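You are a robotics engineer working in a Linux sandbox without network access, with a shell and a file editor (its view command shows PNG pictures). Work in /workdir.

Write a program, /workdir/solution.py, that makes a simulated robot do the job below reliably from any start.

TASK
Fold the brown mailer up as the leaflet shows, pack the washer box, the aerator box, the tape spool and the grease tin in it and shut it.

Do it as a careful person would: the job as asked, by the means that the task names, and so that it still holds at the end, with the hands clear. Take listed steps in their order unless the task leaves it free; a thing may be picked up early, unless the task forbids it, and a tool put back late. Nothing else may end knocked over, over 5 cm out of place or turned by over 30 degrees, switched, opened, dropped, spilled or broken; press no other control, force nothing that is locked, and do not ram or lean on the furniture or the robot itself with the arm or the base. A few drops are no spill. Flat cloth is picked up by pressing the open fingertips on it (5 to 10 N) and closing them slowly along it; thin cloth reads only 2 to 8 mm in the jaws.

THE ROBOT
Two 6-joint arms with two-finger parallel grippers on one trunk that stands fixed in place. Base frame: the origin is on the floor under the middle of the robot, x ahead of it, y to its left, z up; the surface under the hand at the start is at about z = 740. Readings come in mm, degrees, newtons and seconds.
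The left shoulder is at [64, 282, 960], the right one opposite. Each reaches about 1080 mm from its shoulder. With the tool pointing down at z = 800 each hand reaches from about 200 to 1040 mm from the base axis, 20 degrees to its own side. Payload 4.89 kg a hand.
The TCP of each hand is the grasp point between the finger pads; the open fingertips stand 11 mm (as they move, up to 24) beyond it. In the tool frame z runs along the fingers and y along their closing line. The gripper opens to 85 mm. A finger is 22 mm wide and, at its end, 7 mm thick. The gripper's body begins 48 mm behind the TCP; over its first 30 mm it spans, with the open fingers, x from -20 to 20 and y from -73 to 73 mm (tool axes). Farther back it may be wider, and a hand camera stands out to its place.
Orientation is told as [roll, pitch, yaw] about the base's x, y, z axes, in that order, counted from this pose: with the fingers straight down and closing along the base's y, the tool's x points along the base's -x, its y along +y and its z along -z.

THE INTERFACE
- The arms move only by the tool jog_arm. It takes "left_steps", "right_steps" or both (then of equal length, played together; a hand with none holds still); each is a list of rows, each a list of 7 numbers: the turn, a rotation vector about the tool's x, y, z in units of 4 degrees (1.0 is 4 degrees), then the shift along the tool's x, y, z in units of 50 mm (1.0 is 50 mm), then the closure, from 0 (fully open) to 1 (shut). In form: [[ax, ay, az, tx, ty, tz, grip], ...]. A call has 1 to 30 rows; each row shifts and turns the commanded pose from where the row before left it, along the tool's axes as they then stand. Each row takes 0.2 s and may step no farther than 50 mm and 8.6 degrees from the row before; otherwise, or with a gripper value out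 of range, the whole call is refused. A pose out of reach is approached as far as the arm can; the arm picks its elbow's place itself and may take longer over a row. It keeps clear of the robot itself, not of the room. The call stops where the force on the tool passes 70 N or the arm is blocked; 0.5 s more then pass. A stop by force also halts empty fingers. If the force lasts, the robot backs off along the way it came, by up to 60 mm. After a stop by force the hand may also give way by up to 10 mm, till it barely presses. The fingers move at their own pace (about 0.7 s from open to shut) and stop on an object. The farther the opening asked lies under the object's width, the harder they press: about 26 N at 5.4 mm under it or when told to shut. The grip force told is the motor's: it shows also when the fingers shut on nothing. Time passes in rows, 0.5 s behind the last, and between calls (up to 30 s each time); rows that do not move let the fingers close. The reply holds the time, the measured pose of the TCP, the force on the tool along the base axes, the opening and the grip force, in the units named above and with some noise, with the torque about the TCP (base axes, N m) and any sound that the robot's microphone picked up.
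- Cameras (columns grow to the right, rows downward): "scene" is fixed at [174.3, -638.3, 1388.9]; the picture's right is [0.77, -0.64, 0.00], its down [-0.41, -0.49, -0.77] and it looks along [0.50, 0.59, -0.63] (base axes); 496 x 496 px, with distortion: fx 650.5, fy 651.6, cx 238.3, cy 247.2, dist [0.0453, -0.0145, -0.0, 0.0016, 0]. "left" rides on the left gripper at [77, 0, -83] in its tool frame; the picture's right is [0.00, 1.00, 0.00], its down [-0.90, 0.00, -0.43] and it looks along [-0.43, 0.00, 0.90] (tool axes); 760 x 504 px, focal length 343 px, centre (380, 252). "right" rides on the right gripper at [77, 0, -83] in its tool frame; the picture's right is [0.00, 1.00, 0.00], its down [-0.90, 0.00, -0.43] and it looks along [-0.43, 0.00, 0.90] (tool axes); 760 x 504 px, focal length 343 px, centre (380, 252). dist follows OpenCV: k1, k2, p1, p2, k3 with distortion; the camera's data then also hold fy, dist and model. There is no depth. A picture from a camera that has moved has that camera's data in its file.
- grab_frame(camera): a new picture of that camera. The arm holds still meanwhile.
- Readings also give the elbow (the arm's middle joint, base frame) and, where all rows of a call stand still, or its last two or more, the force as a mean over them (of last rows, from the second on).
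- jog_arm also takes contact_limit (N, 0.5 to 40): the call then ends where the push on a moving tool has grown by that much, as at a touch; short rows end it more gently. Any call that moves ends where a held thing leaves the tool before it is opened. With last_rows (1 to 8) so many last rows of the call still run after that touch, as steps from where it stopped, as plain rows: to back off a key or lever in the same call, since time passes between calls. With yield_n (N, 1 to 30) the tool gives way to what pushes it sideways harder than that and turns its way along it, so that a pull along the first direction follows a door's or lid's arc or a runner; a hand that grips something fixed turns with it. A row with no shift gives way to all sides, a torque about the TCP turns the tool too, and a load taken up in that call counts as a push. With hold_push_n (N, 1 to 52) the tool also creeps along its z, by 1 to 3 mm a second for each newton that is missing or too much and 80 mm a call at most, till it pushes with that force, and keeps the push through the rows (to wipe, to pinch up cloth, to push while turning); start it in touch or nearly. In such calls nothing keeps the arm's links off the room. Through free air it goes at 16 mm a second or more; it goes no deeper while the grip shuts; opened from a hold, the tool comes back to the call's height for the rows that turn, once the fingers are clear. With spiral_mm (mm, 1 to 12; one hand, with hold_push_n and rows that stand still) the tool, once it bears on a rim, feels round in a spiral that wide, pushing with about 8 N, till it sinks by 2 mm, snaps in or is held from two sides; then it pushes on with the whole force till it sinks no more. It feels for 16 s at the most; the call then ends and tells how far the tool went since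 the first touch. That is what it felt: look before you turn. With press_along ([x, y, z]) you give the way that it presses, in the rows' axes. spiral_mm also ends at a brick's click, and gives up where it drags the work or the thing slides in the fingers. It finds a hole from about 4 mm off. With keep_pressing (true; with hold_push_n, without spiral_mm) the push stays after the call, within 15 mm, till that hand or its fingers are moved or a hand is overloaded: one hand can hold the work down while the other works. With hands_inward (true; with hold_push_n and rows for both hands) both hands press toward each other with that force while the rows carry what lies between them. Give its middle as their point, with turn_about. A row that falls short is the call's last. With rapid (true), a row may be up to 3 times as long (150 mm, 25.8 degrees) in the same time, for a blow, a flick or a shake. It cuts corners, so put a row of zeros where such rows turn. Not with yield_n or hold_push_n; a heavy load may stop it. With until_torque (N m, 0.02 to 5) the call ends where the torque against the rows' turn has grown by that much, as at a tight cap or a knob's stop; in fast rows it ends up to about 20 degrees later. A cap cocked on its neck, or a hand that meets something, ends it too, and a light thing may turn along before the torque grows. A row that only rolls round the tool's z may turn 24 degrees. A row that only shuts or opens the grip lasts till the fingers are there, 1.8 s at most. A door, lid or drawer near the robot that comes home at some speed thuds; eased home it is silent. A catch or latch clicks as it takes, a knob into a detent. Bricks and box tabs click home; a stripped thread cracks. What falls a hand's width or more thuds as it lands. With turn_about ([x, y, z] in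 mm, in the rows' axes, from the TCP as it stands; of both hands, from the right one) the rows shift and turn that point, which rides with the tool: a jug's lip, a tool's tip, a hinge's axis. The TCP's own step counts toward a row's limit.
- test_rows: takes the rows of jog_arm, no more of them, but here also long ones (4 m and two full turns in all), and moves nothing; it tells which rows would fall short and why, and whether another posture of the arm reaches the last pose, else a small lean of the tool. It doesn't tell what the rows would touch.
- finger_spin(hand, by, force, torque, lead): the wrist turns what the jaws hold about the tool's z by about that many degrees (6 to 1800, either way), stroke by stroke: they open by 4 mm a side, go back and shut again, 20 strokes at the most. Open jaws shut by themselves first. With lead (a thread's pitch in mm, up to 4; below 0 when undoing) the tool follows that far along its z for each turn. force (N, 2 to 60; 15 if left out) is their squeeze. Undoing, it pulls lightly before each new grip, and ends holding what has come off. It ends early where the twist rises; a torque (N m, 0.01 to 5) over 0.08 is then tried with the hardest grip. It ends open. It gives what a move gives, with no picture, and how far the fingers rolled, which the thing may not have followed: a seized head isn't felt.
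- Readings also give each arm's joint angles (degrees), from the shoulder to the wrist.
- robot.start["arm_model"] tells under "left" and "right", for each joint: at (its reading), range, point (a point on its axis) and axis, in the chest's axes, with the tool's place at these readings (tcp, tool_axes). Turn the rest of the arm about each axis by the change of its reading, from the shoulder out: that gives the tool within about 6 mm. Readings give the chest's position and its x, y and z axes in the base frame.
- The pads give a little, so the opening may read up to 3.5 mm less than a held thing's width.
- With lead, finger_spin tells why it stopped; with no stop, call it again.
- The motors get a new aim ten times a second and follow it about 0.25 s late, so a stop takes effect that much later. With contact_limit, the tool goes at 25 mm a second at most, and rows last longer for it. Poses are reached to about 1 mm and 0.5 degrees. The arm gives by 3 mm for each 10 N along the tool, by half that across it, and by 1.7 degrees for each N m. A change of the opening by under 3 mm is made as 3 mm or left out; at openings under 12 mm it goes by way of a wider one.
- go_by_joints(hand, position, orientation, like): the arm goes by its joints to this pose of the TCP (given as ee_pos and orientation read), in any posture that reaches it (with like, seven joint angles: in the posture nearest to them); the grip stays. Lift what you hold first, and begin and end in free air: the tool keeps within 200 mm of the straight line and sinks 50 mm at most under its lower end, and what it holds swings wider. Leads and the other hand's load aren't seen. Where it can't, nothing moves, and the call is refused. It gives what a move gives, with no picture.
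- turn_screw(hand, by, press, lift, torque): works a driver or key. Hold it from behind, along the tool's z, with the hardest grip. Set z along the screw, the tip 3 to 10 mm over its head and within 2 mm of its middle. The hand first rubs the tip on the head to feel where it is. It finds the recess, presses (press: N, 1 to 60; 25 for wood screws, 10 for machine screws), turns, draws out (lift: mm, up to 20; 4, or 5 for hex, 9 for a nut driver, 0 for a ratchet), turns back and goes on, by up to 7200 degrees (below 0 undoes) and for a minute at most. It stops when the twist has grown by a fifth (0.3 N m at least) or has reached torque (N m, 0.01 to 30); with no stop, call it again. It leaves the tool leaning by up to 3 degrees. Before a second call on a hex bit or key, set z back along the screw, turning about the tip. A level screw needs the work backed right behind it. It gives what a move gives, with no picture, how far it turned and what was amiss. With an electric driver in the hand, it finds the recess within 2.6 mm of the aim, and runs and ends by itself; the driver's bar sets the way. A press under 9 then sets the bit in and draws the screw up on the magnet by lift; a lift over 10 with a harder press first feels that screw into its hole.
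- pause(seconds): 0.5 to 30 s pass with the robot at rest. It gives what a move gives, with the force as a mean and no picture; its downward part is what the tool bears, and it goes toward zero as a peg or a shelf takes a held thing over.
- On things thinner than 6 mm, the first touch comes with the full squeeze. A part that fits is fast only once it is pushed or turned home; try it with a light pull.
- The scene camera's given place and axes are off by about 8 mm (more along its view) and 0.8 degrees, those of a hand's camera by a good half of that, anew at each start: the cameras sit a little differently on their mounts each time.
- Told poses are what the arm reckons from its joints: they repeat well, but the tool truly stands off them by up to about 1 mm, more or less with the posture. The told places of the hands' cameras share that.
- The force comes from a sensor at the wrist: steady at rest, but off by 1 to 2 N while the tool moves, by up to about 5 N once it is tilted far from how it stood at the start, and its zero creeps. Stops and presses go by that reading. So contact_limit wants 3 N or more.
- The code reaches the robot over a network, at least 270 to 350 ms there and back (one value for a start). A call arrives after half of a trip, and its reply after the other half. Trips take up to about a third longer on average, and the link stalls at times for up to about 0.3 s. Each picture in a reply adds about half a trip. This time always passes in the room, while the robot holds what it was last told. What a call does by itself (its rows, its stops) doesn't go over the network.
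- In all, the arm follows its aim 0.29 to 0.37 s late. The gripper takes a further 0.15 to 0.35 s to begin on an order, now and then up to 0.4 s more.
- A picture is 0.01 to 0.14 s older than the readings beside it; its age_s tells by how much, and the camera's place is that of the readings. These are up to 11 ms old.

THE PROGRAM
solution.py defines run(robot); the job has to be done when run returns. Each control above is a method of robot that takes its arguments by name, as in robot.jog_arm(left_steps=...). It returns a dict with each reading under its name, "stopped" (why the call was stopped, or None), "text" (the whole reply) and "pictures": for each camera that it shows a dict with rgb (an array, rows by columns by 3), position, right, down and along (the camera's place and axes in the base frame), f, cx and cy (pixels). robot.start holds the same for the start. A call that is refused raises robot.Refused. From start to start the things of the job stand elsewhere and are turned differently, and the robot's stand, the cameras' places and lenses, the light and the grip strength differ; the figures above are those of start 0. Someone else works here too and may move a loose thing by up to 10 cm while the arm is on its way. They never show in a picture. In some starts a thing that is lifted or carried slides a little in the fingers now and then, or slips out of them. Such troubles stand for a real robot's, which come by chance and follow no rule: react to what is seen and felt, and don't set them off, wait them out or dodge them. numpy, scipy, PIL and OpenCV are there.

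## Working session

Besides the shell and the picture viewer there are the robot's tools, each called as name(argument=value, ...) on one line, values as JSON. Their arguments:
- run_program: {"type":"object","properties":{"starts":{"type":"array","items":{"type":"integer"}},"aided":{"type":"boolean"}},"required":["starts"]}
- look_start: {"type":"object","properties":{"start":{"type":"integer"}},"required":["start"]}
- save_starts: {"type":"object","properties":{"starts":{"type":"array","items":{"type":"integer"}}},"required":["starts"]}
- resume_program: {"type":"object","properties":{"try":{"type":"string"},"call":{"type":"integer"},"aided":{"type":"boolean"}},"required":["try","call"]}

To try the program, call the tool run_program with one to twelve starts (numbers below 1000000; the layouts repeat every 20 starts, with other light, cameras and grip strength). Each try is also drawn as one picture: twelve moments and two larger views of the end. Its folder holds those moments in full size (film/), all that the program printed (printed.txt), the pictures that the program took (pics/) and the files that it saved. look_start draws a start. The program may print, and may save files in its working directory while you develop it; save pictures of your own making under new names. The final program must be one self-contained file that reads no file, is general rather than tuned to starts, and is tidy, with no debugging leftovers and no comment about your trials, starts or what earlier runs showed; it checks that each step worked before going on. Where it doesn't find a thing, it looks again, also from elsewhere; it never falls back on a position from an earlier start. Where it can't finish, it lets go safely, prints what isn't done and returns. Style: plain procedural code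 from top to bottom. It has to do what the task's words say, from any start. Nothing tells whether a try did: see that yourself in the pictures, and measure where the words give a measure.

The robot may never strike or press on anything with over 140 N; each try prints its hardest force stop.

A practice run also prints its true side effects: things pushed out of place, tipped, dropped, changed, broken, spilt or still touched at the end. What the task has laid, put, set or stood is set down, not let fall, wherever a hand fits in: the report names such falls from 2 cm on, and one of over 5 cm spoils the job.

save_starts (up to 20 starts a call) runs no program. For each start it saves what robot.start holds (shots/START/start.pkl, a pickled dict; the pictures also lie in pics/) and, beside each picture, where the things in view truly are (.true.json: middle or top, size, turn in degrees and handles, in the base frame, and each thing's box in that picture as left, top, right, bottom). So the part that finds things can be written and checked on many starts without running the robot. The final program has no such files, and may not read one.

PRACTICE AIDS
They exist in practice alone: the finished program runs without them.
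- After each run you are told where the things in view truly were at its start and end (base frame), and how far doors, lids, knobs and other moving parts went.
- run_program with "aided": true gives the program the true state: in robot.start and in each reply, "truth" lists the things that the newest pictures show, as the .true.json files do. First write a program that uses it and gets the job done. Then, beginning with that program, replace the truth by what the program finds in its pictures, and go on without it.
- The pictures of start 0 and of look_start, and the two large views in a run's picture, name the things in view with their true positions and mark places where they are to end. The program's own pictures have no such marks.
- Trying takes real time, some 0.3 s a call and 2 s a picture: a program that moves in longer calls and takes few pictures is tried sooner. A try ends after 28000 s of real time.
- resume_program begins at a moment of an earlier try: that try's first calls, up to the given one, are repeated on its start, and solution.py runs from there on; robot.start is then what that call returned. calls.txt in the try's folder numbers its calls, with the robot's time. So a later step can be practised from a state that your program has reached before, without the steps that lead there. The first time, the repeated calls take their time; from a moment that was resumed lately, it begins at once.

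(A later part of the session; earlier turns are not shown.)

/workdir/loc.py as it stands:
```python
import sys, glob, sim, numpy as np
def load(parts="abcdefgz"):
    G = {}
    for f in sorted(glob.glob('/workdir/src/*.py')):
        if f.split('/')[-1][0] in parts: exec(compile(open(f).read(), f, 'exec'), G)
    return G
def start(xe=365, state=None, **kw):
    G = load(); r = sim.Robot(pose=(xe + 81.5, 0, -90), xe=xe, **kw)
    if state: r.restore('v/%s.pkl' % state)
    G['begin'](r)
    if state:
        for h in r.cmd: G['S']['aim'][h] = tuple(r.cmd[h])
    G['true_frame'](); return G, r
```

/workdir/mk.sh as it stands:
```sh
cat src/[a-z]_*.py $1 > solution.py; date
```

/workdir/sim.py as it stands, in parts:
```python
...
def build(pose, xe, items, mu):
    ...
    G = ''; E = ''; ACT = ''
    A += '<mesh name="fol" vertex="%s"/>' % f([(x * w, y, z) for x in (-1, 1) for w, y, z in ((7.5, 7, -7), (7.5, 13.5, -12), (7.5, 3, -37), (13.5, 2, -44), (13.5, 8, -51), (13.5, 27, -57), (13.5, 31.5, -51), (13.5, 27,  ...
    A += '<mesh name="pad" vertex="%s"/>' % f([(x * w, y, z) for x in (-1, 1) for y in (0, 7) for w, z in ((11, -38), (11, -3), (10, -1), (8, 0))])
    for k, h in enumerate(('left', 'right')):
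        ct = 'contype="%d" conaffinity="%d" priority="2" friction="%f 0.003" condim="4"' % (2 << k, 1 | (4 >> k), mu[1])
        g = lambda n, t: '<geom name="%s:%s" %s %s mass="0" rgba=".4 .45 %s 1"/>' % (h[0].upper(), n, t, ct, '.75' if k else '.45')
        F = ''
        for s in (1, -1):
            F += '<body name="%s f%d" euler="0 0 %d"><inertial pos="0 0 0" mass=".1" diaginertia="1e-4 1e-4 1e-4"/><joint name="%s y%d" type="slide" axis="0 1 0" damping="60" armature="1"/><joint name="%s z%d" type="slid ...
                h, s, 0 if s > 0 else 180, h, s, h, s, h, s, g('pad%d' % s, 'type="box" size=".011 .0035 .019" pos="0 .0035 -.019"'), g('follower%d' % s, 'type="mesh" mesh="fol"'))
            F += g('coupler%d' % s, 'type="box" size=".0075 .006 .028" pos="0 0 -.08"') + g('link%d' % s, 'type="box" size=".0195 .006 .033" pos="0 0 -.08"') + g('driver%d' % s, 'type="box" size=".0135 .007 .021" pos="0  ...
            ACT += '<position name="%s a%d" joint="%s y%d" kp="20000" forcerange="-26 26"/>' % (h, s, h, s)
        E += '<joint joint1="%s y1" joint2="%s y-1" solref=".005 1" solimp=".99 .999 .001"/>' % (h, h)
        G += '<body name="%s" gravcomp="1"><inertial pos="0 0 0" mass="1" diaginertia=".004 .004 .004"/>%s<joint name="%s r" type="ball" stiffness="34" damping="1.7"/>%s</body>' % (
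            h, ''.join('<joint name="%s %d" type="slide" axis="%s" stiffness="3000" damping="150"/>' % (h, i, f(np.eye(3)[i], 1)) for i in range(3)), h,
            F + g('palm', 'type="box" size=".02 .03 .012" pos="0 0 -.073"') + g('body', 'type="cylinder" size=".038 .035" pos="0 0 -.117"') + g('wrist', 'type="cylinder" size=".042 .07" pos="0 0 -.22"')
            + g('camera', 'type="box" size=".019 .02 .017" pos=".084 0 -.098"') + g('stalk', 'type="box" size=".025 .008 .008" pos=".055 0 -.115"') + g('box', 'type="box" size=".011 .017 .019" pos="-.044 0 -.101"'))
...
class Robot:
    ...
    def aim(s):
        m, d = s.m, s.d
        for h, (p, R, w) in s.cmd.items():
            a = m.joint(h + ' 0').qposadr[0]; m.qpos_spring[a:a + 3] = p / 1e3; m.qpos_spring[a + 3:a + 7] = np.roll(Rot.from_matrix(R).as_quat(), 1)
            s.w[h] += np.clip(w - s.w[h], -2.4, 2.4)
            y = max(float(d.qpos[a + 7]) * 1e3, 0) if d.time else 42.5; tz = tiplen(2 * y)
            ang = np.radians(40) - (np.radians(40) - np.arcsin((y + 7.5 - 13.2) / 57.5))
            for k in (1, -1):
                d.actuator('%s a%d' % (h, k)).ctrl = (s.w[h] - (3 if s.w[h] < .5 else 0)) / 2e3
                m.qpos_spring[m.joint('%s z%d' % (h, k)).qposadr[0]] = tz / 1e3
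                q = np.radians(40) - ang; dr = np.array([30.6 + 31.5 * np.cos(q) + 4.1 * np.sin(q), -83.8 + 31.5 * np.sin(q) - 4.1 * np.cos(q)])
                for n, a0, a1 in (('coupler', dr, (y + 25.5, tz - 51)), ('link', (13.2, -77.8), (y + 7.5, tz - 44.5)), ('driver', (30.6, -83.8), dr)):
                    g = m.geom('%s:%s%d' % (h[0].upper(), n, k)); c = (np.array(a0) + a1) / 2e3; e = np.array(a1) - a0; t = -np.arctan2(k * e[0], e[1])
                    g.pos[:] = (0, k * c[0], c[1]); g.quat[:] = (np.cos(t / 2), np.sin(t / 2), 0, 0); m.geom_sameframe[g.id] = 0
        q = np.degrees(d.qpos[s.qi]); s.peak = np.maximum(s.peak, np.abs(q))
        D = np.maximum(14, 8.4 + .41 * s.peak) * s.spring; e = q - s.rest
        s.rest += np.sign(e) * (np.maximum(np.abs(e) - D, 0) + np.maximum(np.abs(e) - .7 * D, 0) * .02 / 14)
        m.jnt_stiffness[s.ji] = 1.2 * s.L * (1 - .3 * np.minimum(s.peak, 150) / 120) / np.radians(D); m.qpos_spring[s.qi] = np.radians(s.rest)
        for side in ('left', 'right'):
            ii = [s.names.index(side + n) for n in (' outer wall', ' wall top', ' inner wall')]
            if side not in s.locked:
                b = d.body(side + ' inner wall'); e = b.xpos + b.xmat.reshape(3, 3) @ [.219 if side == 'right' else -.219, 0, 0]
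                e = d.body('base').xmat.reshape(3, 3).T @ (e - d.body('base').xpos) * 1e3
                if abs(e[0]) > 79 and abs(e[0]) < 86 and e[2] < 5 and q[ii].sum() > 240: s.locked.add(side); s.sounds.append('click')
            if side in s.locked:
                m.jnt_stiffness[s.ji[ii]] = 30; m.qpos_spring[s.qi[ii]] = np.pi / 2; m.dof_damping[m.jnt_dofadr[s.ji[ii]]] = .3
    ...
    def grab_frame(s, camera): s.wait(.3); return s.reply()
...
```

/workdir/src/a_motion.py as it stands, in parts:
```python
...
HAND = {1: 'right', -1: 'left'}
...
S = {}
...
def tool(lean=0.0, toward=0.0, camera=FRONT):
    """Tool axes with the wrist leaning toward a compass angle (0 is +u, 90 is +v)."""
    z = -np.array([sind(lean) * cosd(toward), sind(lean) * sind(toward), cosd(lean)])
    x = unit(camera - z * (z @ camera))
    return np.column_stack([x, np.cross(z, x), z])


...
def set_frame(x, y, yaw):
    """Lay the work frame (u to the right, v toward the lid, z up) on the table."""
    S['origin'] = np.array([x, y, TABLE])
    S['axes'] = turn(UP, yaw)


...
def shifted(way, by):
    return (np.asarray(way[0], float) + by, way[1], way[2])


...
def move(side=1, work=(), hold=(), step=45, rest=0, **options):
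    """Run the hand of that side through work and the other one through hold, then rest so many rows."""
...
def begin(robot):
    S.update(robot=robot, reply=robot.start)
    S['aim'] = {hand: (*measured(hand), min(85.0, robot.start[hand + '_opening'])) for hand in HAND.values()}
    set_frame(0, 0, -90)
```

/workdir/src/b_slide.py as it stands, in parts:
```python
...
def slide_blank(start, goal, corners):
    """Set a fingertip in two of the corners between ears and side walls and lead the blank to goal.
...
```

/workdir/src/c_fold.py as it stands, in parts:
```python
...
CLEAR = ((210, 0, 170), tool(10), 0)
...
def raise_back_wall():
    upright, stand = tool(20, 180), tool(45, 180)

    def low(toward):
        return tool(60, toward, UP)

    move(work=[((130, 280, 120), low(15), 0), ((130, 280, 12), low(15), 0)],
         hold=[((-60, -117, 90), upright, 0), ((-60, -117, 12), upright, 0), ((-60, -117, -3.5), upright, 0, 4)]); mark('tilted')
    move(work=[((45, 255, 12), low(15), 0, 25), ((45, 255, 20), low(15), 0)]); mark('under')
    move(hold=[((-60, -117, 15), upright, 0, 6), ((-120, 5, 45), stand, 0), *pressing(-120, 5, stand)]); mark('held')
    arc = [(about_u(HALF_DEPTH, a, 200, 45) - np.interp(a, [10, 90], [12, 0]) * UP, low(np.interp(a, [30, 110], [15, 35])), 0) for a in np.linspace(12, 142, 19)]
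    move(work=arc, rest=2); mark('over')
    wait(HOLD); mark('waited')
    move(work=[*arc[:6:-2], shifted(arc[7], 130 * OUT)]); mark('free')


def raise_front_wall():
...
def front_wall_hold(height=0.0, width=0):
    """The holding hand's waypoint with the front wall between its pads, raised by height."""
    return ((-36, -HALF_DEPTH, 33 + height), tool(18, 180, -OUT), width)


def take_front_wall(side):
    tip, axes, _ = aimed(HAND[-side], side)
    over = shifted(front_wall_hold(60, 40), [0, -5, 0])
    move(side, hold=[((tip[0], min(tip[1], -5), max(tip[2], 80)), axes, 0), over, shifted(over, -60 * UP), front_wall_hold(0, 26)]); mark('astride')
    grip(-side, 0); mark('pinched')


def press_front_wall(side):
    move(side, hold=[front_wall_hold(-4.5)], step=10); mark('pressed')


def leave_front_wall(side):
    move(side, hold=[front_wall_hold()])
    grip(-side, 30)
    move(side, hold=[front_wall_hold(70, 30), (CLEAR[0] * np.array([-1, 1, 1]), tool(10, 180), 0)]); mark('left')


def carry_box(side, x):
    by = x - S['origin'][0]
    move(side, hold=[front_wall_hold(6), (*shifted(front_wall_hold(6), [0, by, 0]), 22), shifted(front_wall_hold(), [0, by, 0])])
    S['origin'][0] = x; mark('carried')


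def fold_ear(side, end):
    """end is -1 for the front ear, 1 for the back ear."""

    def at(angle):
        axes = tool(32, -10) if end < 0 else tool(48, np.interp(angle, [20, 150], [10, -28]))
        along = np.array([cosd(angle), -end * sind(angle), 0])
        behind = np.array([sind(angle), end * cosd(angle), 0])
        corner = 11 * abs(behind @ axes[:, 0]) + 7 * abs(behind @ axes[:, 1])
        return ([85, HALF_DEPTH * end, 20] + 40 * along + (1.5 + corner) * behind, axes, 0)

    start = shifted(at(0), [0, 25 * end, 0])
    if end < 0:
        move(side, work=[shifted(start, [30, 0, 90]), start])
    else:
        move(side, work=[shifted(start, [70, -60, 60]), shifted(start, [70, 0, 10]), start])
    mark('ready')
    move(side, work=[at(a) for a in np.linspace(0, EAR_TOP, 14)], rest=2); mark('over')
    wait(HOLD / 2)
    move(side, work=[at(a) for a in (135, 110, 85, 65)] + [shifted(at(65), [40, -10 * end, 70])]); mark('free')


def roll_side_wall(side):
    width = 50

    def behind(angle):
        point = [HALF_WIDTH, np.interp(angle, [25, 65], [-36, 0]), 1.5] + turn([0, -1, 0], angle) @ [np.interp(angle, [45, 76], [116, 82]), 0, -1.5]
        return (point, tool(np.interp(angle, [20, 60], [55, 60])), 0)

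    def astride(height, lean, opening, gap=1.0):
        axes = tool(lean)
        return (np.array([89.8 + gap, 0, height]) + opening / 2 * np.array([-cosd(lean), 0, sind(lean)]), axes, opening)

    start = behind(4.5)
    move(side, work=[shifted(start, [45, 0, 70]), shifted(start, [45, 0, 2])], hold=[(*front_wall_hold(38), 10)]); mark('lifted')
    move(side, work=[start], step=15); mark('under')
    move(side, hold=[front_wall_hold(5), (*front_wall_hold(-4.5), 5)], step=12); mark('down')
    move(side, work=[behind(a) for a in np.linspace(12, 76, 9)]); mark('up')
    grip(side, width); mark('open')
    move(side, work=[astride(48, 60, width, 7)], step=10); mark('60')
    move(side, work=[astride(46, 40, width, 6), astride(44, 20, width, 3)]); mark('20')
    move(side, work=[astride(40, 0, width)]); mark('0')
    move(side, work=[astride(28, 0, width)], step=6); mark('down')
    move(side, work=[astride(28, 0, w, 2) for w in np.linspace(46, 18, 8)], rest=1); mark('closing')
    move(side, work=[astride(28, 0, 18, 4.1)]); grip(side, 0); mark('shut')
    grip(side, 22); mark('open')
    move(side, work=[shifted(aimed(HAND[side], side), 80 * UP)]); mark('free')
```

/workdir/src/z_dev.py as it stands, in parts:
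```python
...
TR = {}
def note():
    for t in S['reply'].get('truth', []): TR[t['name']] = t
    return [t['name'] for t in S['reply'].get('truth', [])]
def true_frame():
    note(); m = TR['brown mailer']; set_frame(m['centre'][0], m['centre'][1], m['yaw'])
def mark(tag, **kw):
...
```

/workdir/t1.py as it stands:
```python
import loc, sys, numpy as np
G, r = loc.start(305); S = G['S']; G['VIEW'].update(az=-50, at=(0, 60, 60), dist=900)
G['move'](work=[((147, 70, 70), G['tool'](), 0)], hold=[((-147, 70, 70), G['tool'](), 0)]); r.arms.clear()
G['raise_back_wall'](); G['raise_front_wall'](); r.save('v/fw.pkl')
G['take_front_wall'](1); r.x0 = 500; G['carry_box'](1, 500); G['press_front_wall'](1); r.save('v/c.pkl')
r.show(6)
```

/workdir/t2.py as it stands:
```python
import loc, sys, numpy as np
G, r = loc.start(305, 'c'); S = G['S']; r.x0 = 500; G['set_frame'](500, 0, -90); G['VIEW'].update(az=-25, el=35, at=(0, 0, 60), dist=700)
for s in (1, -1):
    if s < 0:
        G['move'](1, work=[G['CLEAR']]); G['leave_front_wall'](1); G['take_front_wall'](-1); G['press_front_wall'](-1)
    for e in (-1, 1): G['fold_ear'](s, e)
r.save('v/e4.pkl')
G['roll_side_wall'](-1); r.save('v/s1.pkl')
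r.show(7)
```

```bash
cd /workdir && sed -i 's/(3 if s.w\[h\] < .5 else 0)/(12 if s.w[h] < .5 else 0)/' sim.py && sed -i 's/33 + height/38 + height/' src/c_fold.py && sed -i 's/low(np.interp(a, \[30, 110\], \[15, 35\]))/low(np.interp(a, [12, 50], [22, 35]))/; s/low(15)/low(22)/g' src/c_fold.py && python3 t1.py | cut -c1-200; time python3 t2.py | cut -c1-250
```

```text
  5.9 tilted   FW=-4 | -0 -3 y0.0 t13  // L:pad-1-FW 4 //  l:own 18 cam-beam
  7.8 under    FW=-5 | -0 -3 y0.0 t12  // L:pad-1-FW 3 //  l:own 18 cam-beam
 11.1 held     lF[-3 1 17]e6 rF[1 0 -2]e0 BW=7 LBE=3 LFE=3 LOW=3 L=6 | -0 -1 y0.0 t3  // L:pad-1-FW 3, L:pad-1-LOW 10, R:follower-1-TF 1, R:follower1-TF 1, R:link-1-TF 1 //  l:own 21 cam-beam
 16.2 over     lF[-2 0 17]e6 BW=136 L=13 | 1 -1 y0.0 t0  // L:pad-1-LOW 10, R:follower-1-TF 2, R:pad1-TF 1 // 
 24.6 waited   lF[-1 0 17]e6 BW=136 L=13 | 1 -1 y0.0 t0  // L:pad-1-LOW 10, R:pad1-TF 1 // 
 27.9 free     lF[-0 0 17]e6 BW=79 L=5 | 1 -1 y0.0 t0  // L:pad-1-LOW 9, R:pad1-TF 1 // 
 34.2 ready    lF[-2 -0 20]e7 BW=77 L=4 | 1 -1 y-0.0 t0  // L:box-LLW 0, L:pad-1-base 11, L:pad-1-LOW 7 //  r:own 9 w3-beam
 35.5 under    lF[-2 -0 20]e7 BW=77 L=4 | 1 -1 y-0.0 t0  // L:pad-1-base 11 //  r:own 17 w3-beam
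 41.0 over     lF[-1 0 20]e7 rF[1 -3 -1]e1 BW=77 FW=136 L=4 | 1 -1 y0.0 t0  // L:box-LLW 0, L:pad-1-base 11, R:pad1-FW 2 // 
 49.4 waited   lF[-1 1 20]e7 rF[0 -2 -1]e1 BW=77 FW=136 L=4 | 1 -0 y0.0 t0  // L:pad-1-base 11, R:pad1-FW 1 // 
 53.5 free     lF[-0 0 20]e7 BW=77 FW=81 L=4 | 1 -1 y-0.0 t0  // L:pad-1-base 11, R:pad1-FW 1 // 
 57.6 astride  BW=79 FW=81 L=5 | 1 -1 y0.0 t0  // L:box-LLW 0, L:pad-1-base 6 // 
 59.5 pinched  BW=79 FW=90 L=5 | 1 -0 y-0.1 t0  // L:pad-1-FW 8, L:pad1-FW 8 // 
 62.0 carried  BW=79 FW=90 L=5 | 1 -0 y-0.0 t0  // L:pad-1-FW 7, L:pad1-FW 7 // 
 63.1 pressed  lF[0 -0 10]e4 BW=79 FW=90 L=5 | 1 -0 y-0.0 t0  // L:pad-1-FW 7, L:pad1-FW 7 // 
 65.3 ready    lF[0 -0 10]e3 BW=79 FW=90 L=5 | 1 -0 y-0.0 t0  // L:pad-1-FW 7, L:pad1-FW 7 // 
 69.4 over     lF[0 -0 10]e3 rF[2 1 -2]e1 BW=79 FW=90 L=5 RFE=160 | 1 0 y0.1 t0  // L:pad-1-FW 9, L:pad1-FW 9, R:link1-RFE 3, R:pad-1-RFE 3 // 
 75.5 free     lF[0 -0 9]e3 BW=79 FW=90 L=5 RFE=93 | 1 -0 y-0.0 t0  // L:pad-1-FW 8, L:pad1-FW 8, R:link1-RFE 2, R:pad-1-RFE 1 // 
 77.8 ready    lF[1 -0 9]e3 BW=79 FW=90 L=5 RFE=93 | 1 -0 y-0.0 t0  // L:pad-1-FW 7, L:pad1-FW 7 // 
 81.9 over     lF[-2 -4 9]e3 BW=76 FW=91 L=5 RBE=144 RFE=107 | -1 -2 y0.3 t0  // L:pad-1-FW 21, L:pad1-FW 19, L:wrist-TF 1, R:link1-RFE 0, R:pad-1-RBE 27, R:pad1-RBE 7 // 
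 88.0 free     lF[2 -4 10]e4 BW=80 FW=91 L=5 RBE=83 RFE=93 | 0 -2 y0.4 t0  // L:pad-1-FW 11, L:pad1-FW 10, R:link1-RFE 2, R:pad-1-RBE 1 // 
 96.4 left     BW=80 FW=81 L=5 RBE=83 RFE=93 | 0 0 y0.0 t0  // L:pad-1-FW 11, L:pad1-FW 10 // 
100.3 astride  BW=80 FW=81 L=5 RBE=83 RFE=93 | 0 0 y0.0 t0  //  // 
102.2 pinched  BW=80 FW=90 L=5 RBE=83 RFE=93 | 0 -0 y0.0 t0  // R:pad-1-FW 7, R:pad1-FW 7 // 
103.3 pressed  rF[-0 -0 10]e3 BW=80 FW=90 L=5 RBE=83 RFE=93 | 0 -0 y0.0 t0  // R:pad-1-FW 7, R:pad1-FW 7 // 
105.4 ready    rF[-0 -0 10]e3 BW=80 FW=90 L=5 RBE=83 RFE=93 | 0 -0 y0.0 t0  // R:pad-1-FW 7, R:pad1-FW 7 // 
109.5 over     lF[-2 1 -2]e1 rF[-0 -0 10]e3 BW=80 FW=90 LFE=159 L=5 RBE=83 RFE=93 | 1 0 y-0.0 t0  // L:link-1-LFE 3, L:pad1-LFE 2, R:pad-1-FW 8, R:pad1-FW 9 // 
115.6 free     rF[-0 -0 9]e3 BW=80 FW=90 LFE=92 L=5 RBE=83 RFE=93 | 0 -0 y0.1 t0  // L:link-1-LFE 2, L:pad1-LFE 1, R:pad-1-FW 8, R:pad1-FW 8 // 
117.9 ready    rF[-1 -0 9]e3 BW=80 FW=90 LFE=92 L=5 RBE=83 RFE=93 | 0 -0 y0.0 t0  // R:pad-1-FW 7, R:pad1-FW 7 // 
122.0 over     rF[-1 -0 9]e3 BW=77 FW=90 LBE=144 LFE=108 L=5 RBE=83 RFE=93 | 0 -0 y0.2 t0  // L:link-1-LFE 1, L:pad1-LBE 2, R:pad-1-FW 9, R:pad1-FW 9 // 
128.1 free     rF[-1 -0 9]e3 BW=80 FW=90 LBE=83 LFE=92 L=5 RBE=83 RFE=93 | 0 -0 y0.1 t0  // L:link-1-LFE 1, L:pad1-LBE 1, R:pad-1-FW 7, R:pad1-FW 7 // 
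130.0 lifted   rF[-0 0 -2]e1 BW=75 FW=70 LBE=83 LFE=92 L=4 RBE=83 RFE=93 | 1 -3 y-0.0 t20  // R:pad-1-FW 7, R:pad1-FW 7 // 
131.7 under    lF[-6 1 -2]e2 rF[6 -1 -2]e2 BW=75 FW=71 LBE=83 LFE=92 L=4 RBE=83 RFE=93 | 3 -3 y-0.0 t19  // L:follower-1-LIW 5, R:pad-1-FW 7, R:pad1-FW 7 // 
133.6 down     lF[-1 -0 -3]e1 rF[0 0 9]e3 BW=80 FW=90 LBE=83 LFE=92 LIW=4 LOW=9 LWT=5 L=5 RBE=83 RFE=93 | 1 0 y-0.2 t0  // L:follower-1-LIW 5, R:pad-1-FW 8, R:pad1-FW 8 // 
136.3 up       lF[-1 -0 -1]e1 rF[0 0 9]e3 BW=79 FW=90 LBE=86 LFE=92 LIW=2 LOW=76 LWT=3 L=5 RBE=83 RFE=93 | 1 0 y-0.2 t0  // L:follower-1-LIW 2, L:pad1-LIW 2, R:pad-1-FW 8, R:pad1-FW 8 // 
138.2 open     lF[-1 -0 -2]e1 rF[-0 0 9]e3 BW=79 FW=90 LBE=88 LFE=92 LIW=4 LOW=82 LWT=5 L=5 RBE=83 RFE=93 | 1 0 y-0.2 t0  // L:pad-1-LIW 3, R:pad-1-FW 8, R:pad1-FW 8 // 
139.9 60       lF[-3 0 1]e1 rF[-0 0 9]e3 BW=80 FW=90 LBE=92 LFE=93 LIW=11 LOW=90 LWT=21 L=5 RBE=83 RFE=93 | 1 0 y-0.2 t0  // L:pad-1-LIW 3, R:pad-1-FW 8, R:pad1-FW 8 // 
142.0 20       lF[-2 0 3]e1 rF[-0 0 9]e3 BW=83 FW=90 LBE=100 LFE=92 LIW=34 LOW=90 LWT=67 L=5 RBE=83 RFE=93 | 1 0 y-0.2 t0  // L:pad-1-LIW 5, R:pad-1-FW 8, R:pad1-FW 8 // 
143.5 0        rF[-0 0 9]e3 BW=85 FW=90 LBE=92 LFE=92 LIW=53 LOW=89 LWT=73 L=5 RBE=83 RFE=93 | 1 0 y-0.2 t0  // L:pad-1-LIW 5, R:pad-1-FW 8, R:pad1-FW 8 // 
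144.8 down     rF[-0 0 9]e3 BW=86 FW=90 LBE=90 LFE=92 LIW=60 LOW=88 LWT=76 L=5 RBE=83 RFE=93 | 1 0 y-0.2 t0  // L:pad-1-LIW 3, L:pad1-LOW 1, R:pad-1-FW 8, R:pad1-FW 8 // 
147.5 closing  lF[3 -0 -3]e1 rF[-1 -0 9]e3 BW=86 FW=90 LBE=90 LFE=90 LIW=99 LOW=89 LWT=70 L=5 RBE=83 RFE=93 | 1 0 y-0.1 t0  // L:pad-1-LIW 3, L:pad1-LOW 5, R:pad-1-FW 8, R:pad1-FW 8 // 
150.5 shut     lF[0 0 -4]e1 rF[-1 -0 8]e3 BW=88 FW=90 LBE=90 LFE=90 LIW=90 LOW=90 LWT=90 L=3 RBE=83 RFE=93 | 0 0 y0.1 t0 NOTE sound: click  // L:box-lid 0, L:pad-1-LIW 19, L:pad1-LOW 12, R:pad-1-FW 9, R:pad1-FW 8 // 
152.4 open     rF[-3 -0 8]e3 BW=88 FW=90 LBE=90 LFE=90 LIW=90 LOW=90 LWT=90 L=3 RBE=83 RFE=93 | -0 0 y0.1 t0  // L:box-lid 0, L:pad-1-LIW 9, L:pad1-LOW 8, R:pad-1-FW 8, R:pad1-FW 8 // 
153.7 free     rF[-3 -0 8]e3 BW=88 FW=90 LBE=90 LFE=90 LIW=90 LOW=90 LWT=90 L=3 RBE=83 RFE=93 | -1 0 y0.1 t0  // L:box-TF 1, R:pad-1-FW 8, R:pad1-FW 8 // 
real	0m30.604s
user	0m30.641s
sys	0m0.145s
```

```bash
cd /workdir && python3 - <<'E'
s=open('sim.py').read()
s=s.replace('''type="slide" axis="0 1 0" damping="60" armature="1"/>''','''type="slide" axis="0 1 0" damping="60" armature="1" range="-.0005 .05" solreflimit=".005 1" solimplimit=".99 .999 .001"/>''')
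open('sim.py','w').write(s)
s=open('src/c_fold.py').read()
s=s.replace("np.linspace(0, EAR_TOP, 14)","np.linspace(0, 144 if end < 0 else 150, 14)")
s=s.replace("shifted(start, [45, 0, 2])], hold=[(*front_wall_hold(38), 10)]","shifted(start, [45, 0, 2])], hold=[(*front_wall_hold(44), 10)]")
open('src/c_fold.py','w').write(s)
E
cat > r1.py <<'E'
def ang(n): note(); return TR['brown mailer ' + n]['now']
def look():
    for c in ('left', 'right'):
        S['reply'].update(truth=S['robot'].grab_frame(camera=c)['truth']); note()
def run(robot):
    begin(robot); note(); m = TR['brown mailer']; xe = 365; x = xe + 81.5
    set_frame(x, 0, -90)
    move(hold=[((0, 130, 250), tool(25, 90), 85)], work=[((300, 0, 200), tool(), 0)])
    S['reply'].update(truth=robot.grab_frame(camera='left')['truth']); print(len(note()))
    move(hold=[((-200, 100, 150), tool(), 0)])
    slide_blank((*m['centre'][:2], m['yaw']), (x, 0, -90), ((1, 1), (-1, 1)))
    true_frame(); mark('placed')
    raise_back_wall()
    if ang('back wall') < 60: return
    raise_front_wall()
    if ang('front wall') < 60: return
    take_front_wall(1); carry_box(1, 500); press_front_wall(1)
    for s in (1, -1):
        if s < 0:
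            move(1, work=[CLEAR]); leave_front_wall(1); take_front_wall(-1); press_front_wall(-1)
        for end in (-1, 1):
            fold_ear(s, end)
            if ang(HAND[s] + (' front ear' if end < 0 else ' back ear')) < 55: return
    roll_side_wall(-1)
    look()
E
sh mk.sh r1.py; (python3 t1.py | tail -3| cut -c1-200; python3 t2.py | grep -E "over|free|under|shut"| cut -c1-250) > v/log.txt 2>&1 &
```

```text
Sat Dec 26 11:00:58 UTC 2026
```

run_program(starts=[14], aided=true)

```text
start 14: the program ran to its end; ended at 178 s after 60 calls; force stops 0; side effects: parcel front is still touched; picture: runs/019_start14/film.png
truly, at the start (base frame, mm): brown mailer middle [521.0, 36.0, 741.0], turned -84.0 degrees; washer box middle [528.0, 307.0, 749.0], turned -152.0 degrees; brown mailer inside top [525.0, 37.0, 743.0], turned -84.0 degrees; aerator box middle [674.0, -140.0, 749.0], turned -18.0 degrees; tape spool middle [753.0, 242.0, 748.0], turned -133.0 degrees; grease tin middle [483.0, -329.0, 748.0], turned -41.0 degrees; brown mailer right inner wall middle [541.0, -152.0, 741.0], turned to 0.0 degrees (shut 90.0, open 0.0); brown mailer right wall top middle [537.0, -118.0, 741.0], turned to 0.0 degrees (shut 90.0, open 0.0); brown mailer right outer wall middle [534.0, -83.0, 741.0], turned to -0.0 degrees (shut 90.0, open 0.0); brown mailer right front ear middle [446.0, -82.0, 741.0], turned to -0.0 degrees (shut 90.0, open 0.0); brown mailer right back ear middle [619.0, -64.0, 741.0], turned to 0.0 degrees (shut 90.0, open 0.0); brown mailer right lid wing middle [705.0, -45.0, 741.0], turned to 0.0 degrees (shut 90.0, open 0.0); brown mailer front wall middle [433.0, 27.0, 741.0], turned to 0.0 degrees (shut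 90.0, open 0.0); brown mailer left lid wing middle [683.0, 155.0, 741.0], turned to 0.0 degrees (shut 90.0, open 0.0); brown mailer left inner wall middle [500.0, 224.0, 741.0], turned to 0.0 degrees (shut 90.0, open 0.0); brown mailer back wall middle [608.0, 46.0, 741.0], turned to -0.0 degrees (shut 90.0, open 0.0)
truly, at the end (base frame, mm): brown mailer middle [502.0, 2.0, 741.0], turned -90.0 degrees; washer box middle [528.0, 307.0, 749.0], turned -152.0 degrees; brown mailer inside top [506.0, 2.0, 743.0], turned -90.0 degrees; aerator box middle [673.0, -146.0, 749.0], turned -5.0 degrees; grease tin middle [483.0, -329.0, 748.0], turned -41.0 degrees; brown mailer front wall middle [445.0, 3.0, 773.0], turned to 89.3 degrees (shut 90.0, open 0.0); brown mailer right front ear middle [469.0, -90.0, 772.0], turned to 72.5 degrees (shut 90.0, open 0.0); brown mailer left lid wing middle [597.0, 102.0, 853.0], turned to 0.0 degrees (shut 90.0, open 0.0); brown mailer left front ear middle [471.0, 91.0, 772.0], turned to 82.9 degrees (shut 90.0, open 0.0); brown mailer left back ear middle [546.0, 91.0, 778.0], turned to 81.3 degrees (shut 90.0, open 0.0); brown mailer left inner wall middle [503.0, 149.0, 786.0], turned to 1.3 degrees (shut 90.0, open 0.0); brown mailer right outer wall middle [502.0, -118.0, 742.0], turned to 0.3 degrees (shut 90.0, open 0.0); brown mailer right back ear middle [545.0, -86.0, 778.0], turned to 81.6 degrees (shut 90.0, open 0.0); brown mailer left outer wall middle [503.0, 122.0, 745.0], turned to 6.4 degrees (shut 90.0, open 0.0); brown mailer lid middle [597.0, 2.0, 853.0], turned to 0.9 degrees (shut 90.0, open 0.0); brown mailer back wall middle [569.0, 2.0, 771.0], turned to 70.6 degrees (shut 90.0, open 0.0)
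truly, parts that move: brown mailer right inner wall turns from 90 (shut) to 0 (open) degrees: 0 at the start, 0 to 0 on the way, 0 at the end; brown mailer right wall top turns from 90 (shut) to 0 (open) degrees: 0 at the start, 0 to 0 on the way, 0 at the end; brown mailer right outer wall turns from 90 (shut) to 0 (open) degrees: -0 at the start, -0 to 0.3 on the way, 0.3 at the end; brown mailer right front ear turns from 90 (shut) to 0 (open) degrees: -0 at the start, -0 to 142.8 on the way, 72.5 at the end; brown mailer right back ear turns from 90 (shut) to 0 (open) degrees: 0 at the start, -1.2 to 140.7 on the way, 81.6 at the end; brown mailer right lid wing turns from 90 (shut) to 0 (open) degrees: 0 at the start, 0 to 0 on the way, 0 at the end; brown mailer front wall turns from 90 (shut) to 0 (open) degrees: 0 at the start, -3.6 to 133.8 on the way, 89.3 at the end; brown mailer left lid wing turns from 90 (shut) to 0 (open) degrees: 0 at the start, 0 to 0 on the way, 0 at the end
 t0
 78.3 carried  BW=74 FW=90 | 0 0 y0.0 t0
 79.4 pressed  lF[-1 -1 9]e4 BW=74 FW=90 | 0 0 y0.0 t0
 81.6 ready    lF[-1 -2 9]e4 BW=74 FW=90 | 0 0 y0.0 t0
 86.1 over     lF[-1 -0 9]e4 rF[1 2 1]e1 BW=74 FW=90 RFE=143 | -1 1 y1.0 t0
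 93.1 free     lF[-1 0 8]e4 BW=74 FW=90 RFE=83 | -1 1 y1.0 t0
 95.5 ready    lF[0 -0 9]e4 BW=74 FW=90 RFE=83 | -1 1 y1.0 t0
 99.7 over     lF[-0 -1 9]e4 BW=75 FW=90 RBE=141 RFE=85 | 0 0 y0.0 t0
106.7 free     lF[-2 -0 8]e4 BW=74 FW=90 RBE=82 RFE=72 | 0 0 y0.0 t0
114.9 left     RBE=82 RFE=72 | 0 0 y0.0 t0
119.6 astride  BW=74 FW=79 RBE=82 RFE=72 | 0 0 y0.0 t0
121.5 pinched  rF[1 -0 2]e1 BW=73 FW=90 RBE=82 RFE=72 | 1 1 y0.0 t0
122.7 pressed  rF[1 -2 11]e3 BW=73 FW=90 RBE=82 RFE=72 | 1 1 y0.0 t0
125.0 ready    rF[1 -2 10]e3 BW=73 FW=90 RBE=82 RFE=72 | 1 1 y0.0 t0
129.2 over     rF[1 -0 10]e3 BW=73 FW=90 LFE=142 RBE=82 RFE=72 | 1 1 y0.0 t0
136.2 free     lF[0 0 -3]e1 rF[4 0 10]e3 FW=90 LFE=83 RBE=82 RFE=72 | 1 1 y0.0 t0
138.6 ready    lF[0 2 -3]e1 rF[1 0 10]e3 BW=73 FW=90 RBE=82 RFE=72 | 1 1 y0.0 t0
142.8 over     rF[2 -1 10]e3 BW=74 FW=90 LBE=140 LFE=84 RBE=82 RFE=72 | 1 1 y0.0 t0
149.7 free     lF[1 1 -3]e0 rF[1 -0 10]e3 FW=90 LBE=81 LFE=72 RBE=82 RFE=72 | 1 1 y0.0 t0
151.7 lifted   lF[1 1 -3]e1 BW=72 FW=67 LFE=72 RBE=82 RFE=72 | 2 -4 y0.0 t23
153.4 under    lF[0 1 -4]e1 BW=72 FW=67 LFE=72 RBE=82 RFE=72 | 2 -4 y0.0 t23
155.6 down     lF[-0 2 -4]e1 rF[1 -1 11]e3 BW=70 FW=90 LFE=72 LIW=5 LOW=9 LWT=6 RBE=82 RFE=72 | 1 1 y0.0 t0
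158.4 up       lF[-1 2 -4]e0 rF[1 2 10]e3 FW=88 LBE=81 LFE=74 LIW=10 LOW=16 LWT=97 RBE=82 RFE=72 | 2 4 y-1.0 t0
160.3 open     lF[-1 1 -3]e0 rF[1 3 10]e3 FW=89 LBE=81 LFE=74 LIW=8 LOW=4 LWT=104 RBE=82 RFE=72 | 2 4 y-1.0 t0
162.1 60       lF[-1 2 -3]e0 rF[1 3 10]e3 FW=89 LBE=88 LFE=87 LIW=8 LOW=11 LWT=132 RBE=82 RFE=72 | 2 3 y0.0 t0
164.3 20       rF[1 3 9]e3 BW=71 FW=89 LBE=87 LFE=86 LIW=7 LOW=7 LWT=136 RFE=72 | 2 3 y0.0 t0
166.0 0        lF[-2 1 1]e1 rF[1 3 10]e3 BW=71 FW=89 LBE=88 LFE=88 LIW=7 LOW=6 LWT=140 RBE=82 RFE=72 | 2 3 y0.0 t0
167.3 down     rF[1 3 10]e3 BW=71 FW=89 LBE=92 LFE=92 LIW=7 LWT=150 RBE=82 RFE=72 | 2 3 y0.0 t0
170.2 closing  rF[1 3 10]e3 BW=71 FW=89 LBE=92 LFE=94 LIW=6 LOW=2 LWT=150 RBE=82 RFE=72 | 2 3 y0.0 t0
172.9 shut     lF[4 -0 5]e3 rF[1 2 10]e3 BW=71 FW=89 LBE=90 LFE=90 LIW=7 LWT=150 RBE=82 RFE=72 | 2 3 y0.0 t0
174.9 open     rF[1 2 9]e3 BW=71 FW=89 LBE=89 LFE=89 LIW=6 LWT=148 RBE=82 RFE=72 | 2 2 y0.0 t0
176.4 free     rF[1 2 9]e3 FW=89 LBE=81 LFE=83 LOW=6 RBE=82 RFE=72 | 2 2 y0.0 t0
```

```bash
cd /workdir && head -18 runs/019_start14/printed.txt; cat v/log.txt; cat runs/019_start14/calls.txt | tr '\n' ';'
```

```text
16
 12.8 slid     lF[2 1 2]e1 rF[2 1 3]e1  | 448 4 y-90.0 t0
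 14.3 placed    | 0 0 y0.0 t0
 18.1 tilted   rF[2 1 1]e1 FW=-4 | -0 -1 y0.0 t7
 20.1 under    FW=-3 | -0 -1 y0.0 t8
 23.5 held     lF[2 -2 18]e7 BW=6 LBE=3 LFE=4 LOW=4 L=5 | -0 -1 y0.0 t4
 28.7 over     lF[2 -2 18]e7 rF[2 1 1]e1 BW=136 LBE=-2 L=12 TF=2 | -0 -1 y0.0 t0
 37.5 waited   lF[2 -1 18]e7 BW=136 LBE=-2 L=12 TF=2 | -0 -1 y0.0 t0
 42.2 free     lF[2 -1 18]e7 BW=78 L=2 | -0 -1 y0.0 t0
 49.5 ready    lF[-0 -2 16]e6 BW=78 | -1 -1 y0.0 t0
 50.8 under    lF[-0 -2 15]e6 BW=78 | -1 -1 y0.0 t0
 56.4 over     lF[1 1 14]e6 rF[-0 -1 3]e1 BW=77 FW=134 | 0 1 y1.0 t0
 65.2 waited   lF[1 1 14]e6 rF[-0 -1 2]e1 BW=77 FW=134 | 0 1 y1.0 t0
 69.9 free     lF[0 1 15]e6 BW=77 FW=79 | 0 1 y1.0 t0
 74.7 astride  BW=77 FW=79 | 0 1 y1.0 t0
 76.3 pinched  BW=75 FW=90 | 0 0 y0.0 t0
 78.3 carried  BW=74 FW=90 | 0 0 y0.0 t0
 79.4 pressed  lF[-1 -1 9]e4 BW=74 FW=90 | 0 0 y0.0 t0
 59.5 pinched  BW=80 FW=90 L=4 | 1 0 y-0.0 t0  // L:pad-1-FW 5, L:pad1-FW 5 // 
 62.0 carried  BW=80 FW=90 L=4 | 1 -0 y-0.0 t0  // L:pad-1-FW 5, L:pad1-FW 5 // 
 63.1 pressed  lF[0 -0 10]e4 BW=80 FW=90 L=4 | 1 -0 y-0.0 t0  // L:pad-1-FW 5, L:pad1-FW 4 // 
 69.4 over     lF[0 -0 10]e3 rF[2 1 -2]e1 BW=80 FW=90 L=4 RFE=147 | 1 0 y0.2 t0  // L:pad-1-FW 7, L:pad1-FW 7, R:follower1-RFE 2, R:link1-RFE 3, R:pad1-RFE 3 // 
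 75.5 free     lF[0 0 9]e3 BW=80 FW=90 L=4 RFE=85 | 1 0 y0.1 t0  // L:pad-1-FW 6, L:pad1-FW 6, R:follower1-RFE 1, R:link1-RFE 2, R:pad1-RFE 1 // 
 81.9 over     lF[-2 -3 8]e3 BW=77 FW=90 L=4 RBE=143 RFE=107 | -1 -1 y0.3 t0  // L:pad-1-FW 22, L:pad1-FW 15, L:wrist-TF 1, R:follower1-RBE 1, R:link1-RFE 1, R:pad-1-RBE 7, R:pad1-RBE 28 // 
 88.0 free     lF[1 -4 9]e3 BW=80 FW=91 L=4 RBE=82 RFE=85 | 0 -2 y0.3 t0  // L:pad-1-FW 8, L:pad1-FW 7, R:link1-RFE 2, R:pad1-RBE 1 // 
109.5 over     lF[-2 1 -2]e1 rF[-0 0 10]e3 BW=80 FW=90 LFE=144 L=4 RBE=82 RFE=85 | 1 0 y-0.2 t0  // L:follower-1-LFE 2, L:link-1-LFE 3, L:pad-1-LFE 2, R:pad-1-FW 6, R:pad1-FW 7 // 
115.6 free     rF[-0 0 9]e3 BW=80 FW=90 LFE=83 L=4 RBE=82 RFE=85 | 1 0 y-0.1 t0  // L:follower-1-LFE 1, L:link-1-LFE 2, L:pad-1-LFE 2, R:pad-1-FW 6, R:pad1-FW 6 // 
122.0 over     rF[-1 -0 9]e3 BW=77 FW=90 LBE=143 LFE=108 L=4 RBE=82 RFE=85 | 0 -0 y0.1 t0  // L:follower-1-LBE 1, L:follower-1-LFE 1, L:link-1-LFE 1, L:pad-1-LBE 3, R:pad-1-FW 7, R:pad1-FW 7 // 
128.1 free     rF[-1 -0 9]e3 BW=80 FW=90 LBE=82 LFE=83 L=4 RBE=82 RFE=85 | 0 -0 y0.1 t0  // L:follower-1-LFE 2, L:link-1-LFE 2, L:pad-1-LBE 1, R:pad-1-FW 5, R:pad1-FW 5 // 
131.7 under    lF[-4 0 -2]e1 rF[4 -0 -2]e1 BW=75 FW=68 LBE=82 LFE=83 LOW=2 L=3 RBE=82 RFE=85 | 3 -4 y-0.2 t22  // L:follower-1-LIW 8, R:pad-1-FW 5, R:pad1-FW 6 // 
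150.7 shut     lF[0 -0 -4]e1 BW=88 FW=90 LBE=90 LFE=90 LIW=90 LOW=90 LWT=90 L=3 RBE=82 RFE=85 | 0 0 y0.0 t0 NOTE sound: click  // L:box-lid 0, L:pad-1-LIW 12, L:pad1-LOW 11, R:pad-1-FW 7, R:pad1-FW 6 // 
153.9 free     lF[0 -0 -2]e1 BW=88 FW=90 LBE=90 LFE=90 LIW=90 LOW=90 LWT=90 L=3 RBE=82 RFE=85 | 0 0 y0.0 t0  // L:box-TF 0, R:pad-1-FW 6, R:pad1-FW 6 // 
1 2.8 s jog_arm;2 3.2 s grab_frame;3 5.6 s jog_arm;4 8.4 s jog_arm;5 12.8 s jog_arm;6 14.3 s jog_arm;7 18.1 s jog_arm;8 20.1 s jog_arm;9 23.5 s jog_arm;10 28.7 s jog_arm;11 37.5 s pause;12 42.2 s jog_arm;13 49.5 s jog_arm;14 50.8 s jog_arm;15 56.4 s jog_arm;16 65.2 s pause;17 69.9 s jog_arm;18 74.7 s jog_arm;19 76.3 s jog_arm;20 78.3 s jog_arm;21 79.4 s jog_arm;22 81.6 s jog_arm;23 86.1 s jog_arm;24 91.0 s pause;25 93.1 s jog_arm;26 95.5 s jog_arm;27 99.7 s jog_arm;28 104.5 s pause;29 106.7 s jog_arm;30 108.7 s jog_arm;31 109.8 s jog_arm;32 111.4 s jog_arm;33 114.9 s jog_arm;34 119.6 s jog_arm;35 121.5 s jog_arm;36 122.7 s jog_arm;37 125.0 s jog_arm;38 129.2 s jog_arm;39 134.0 s pause;40 136.2 s jog_arm;41 138.6 s jog_arm;42 142.8 s jog_arm;43 147.6 s pause;44 149.7 s jog_arm;45 151.7 s jog_arm;46 153.4 s jog_arm;47 155.6 s jog_arm;48 158.4 s jog_arm;49 160.3 s jog_arm;50 162.1 s jog_arm;51 164.3 s jog_arm;52 166.0 s jog_arm;53 167.3 s jog_arm;54 170.2 s jog_arm;55 171.3 s jog_arm;56 172.9 s jog_arm;57 174.9 s jog_arm;58 176.4 s jog_arm;59 176.7 s grab_frame;60 177.2 s grab_frame;
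```

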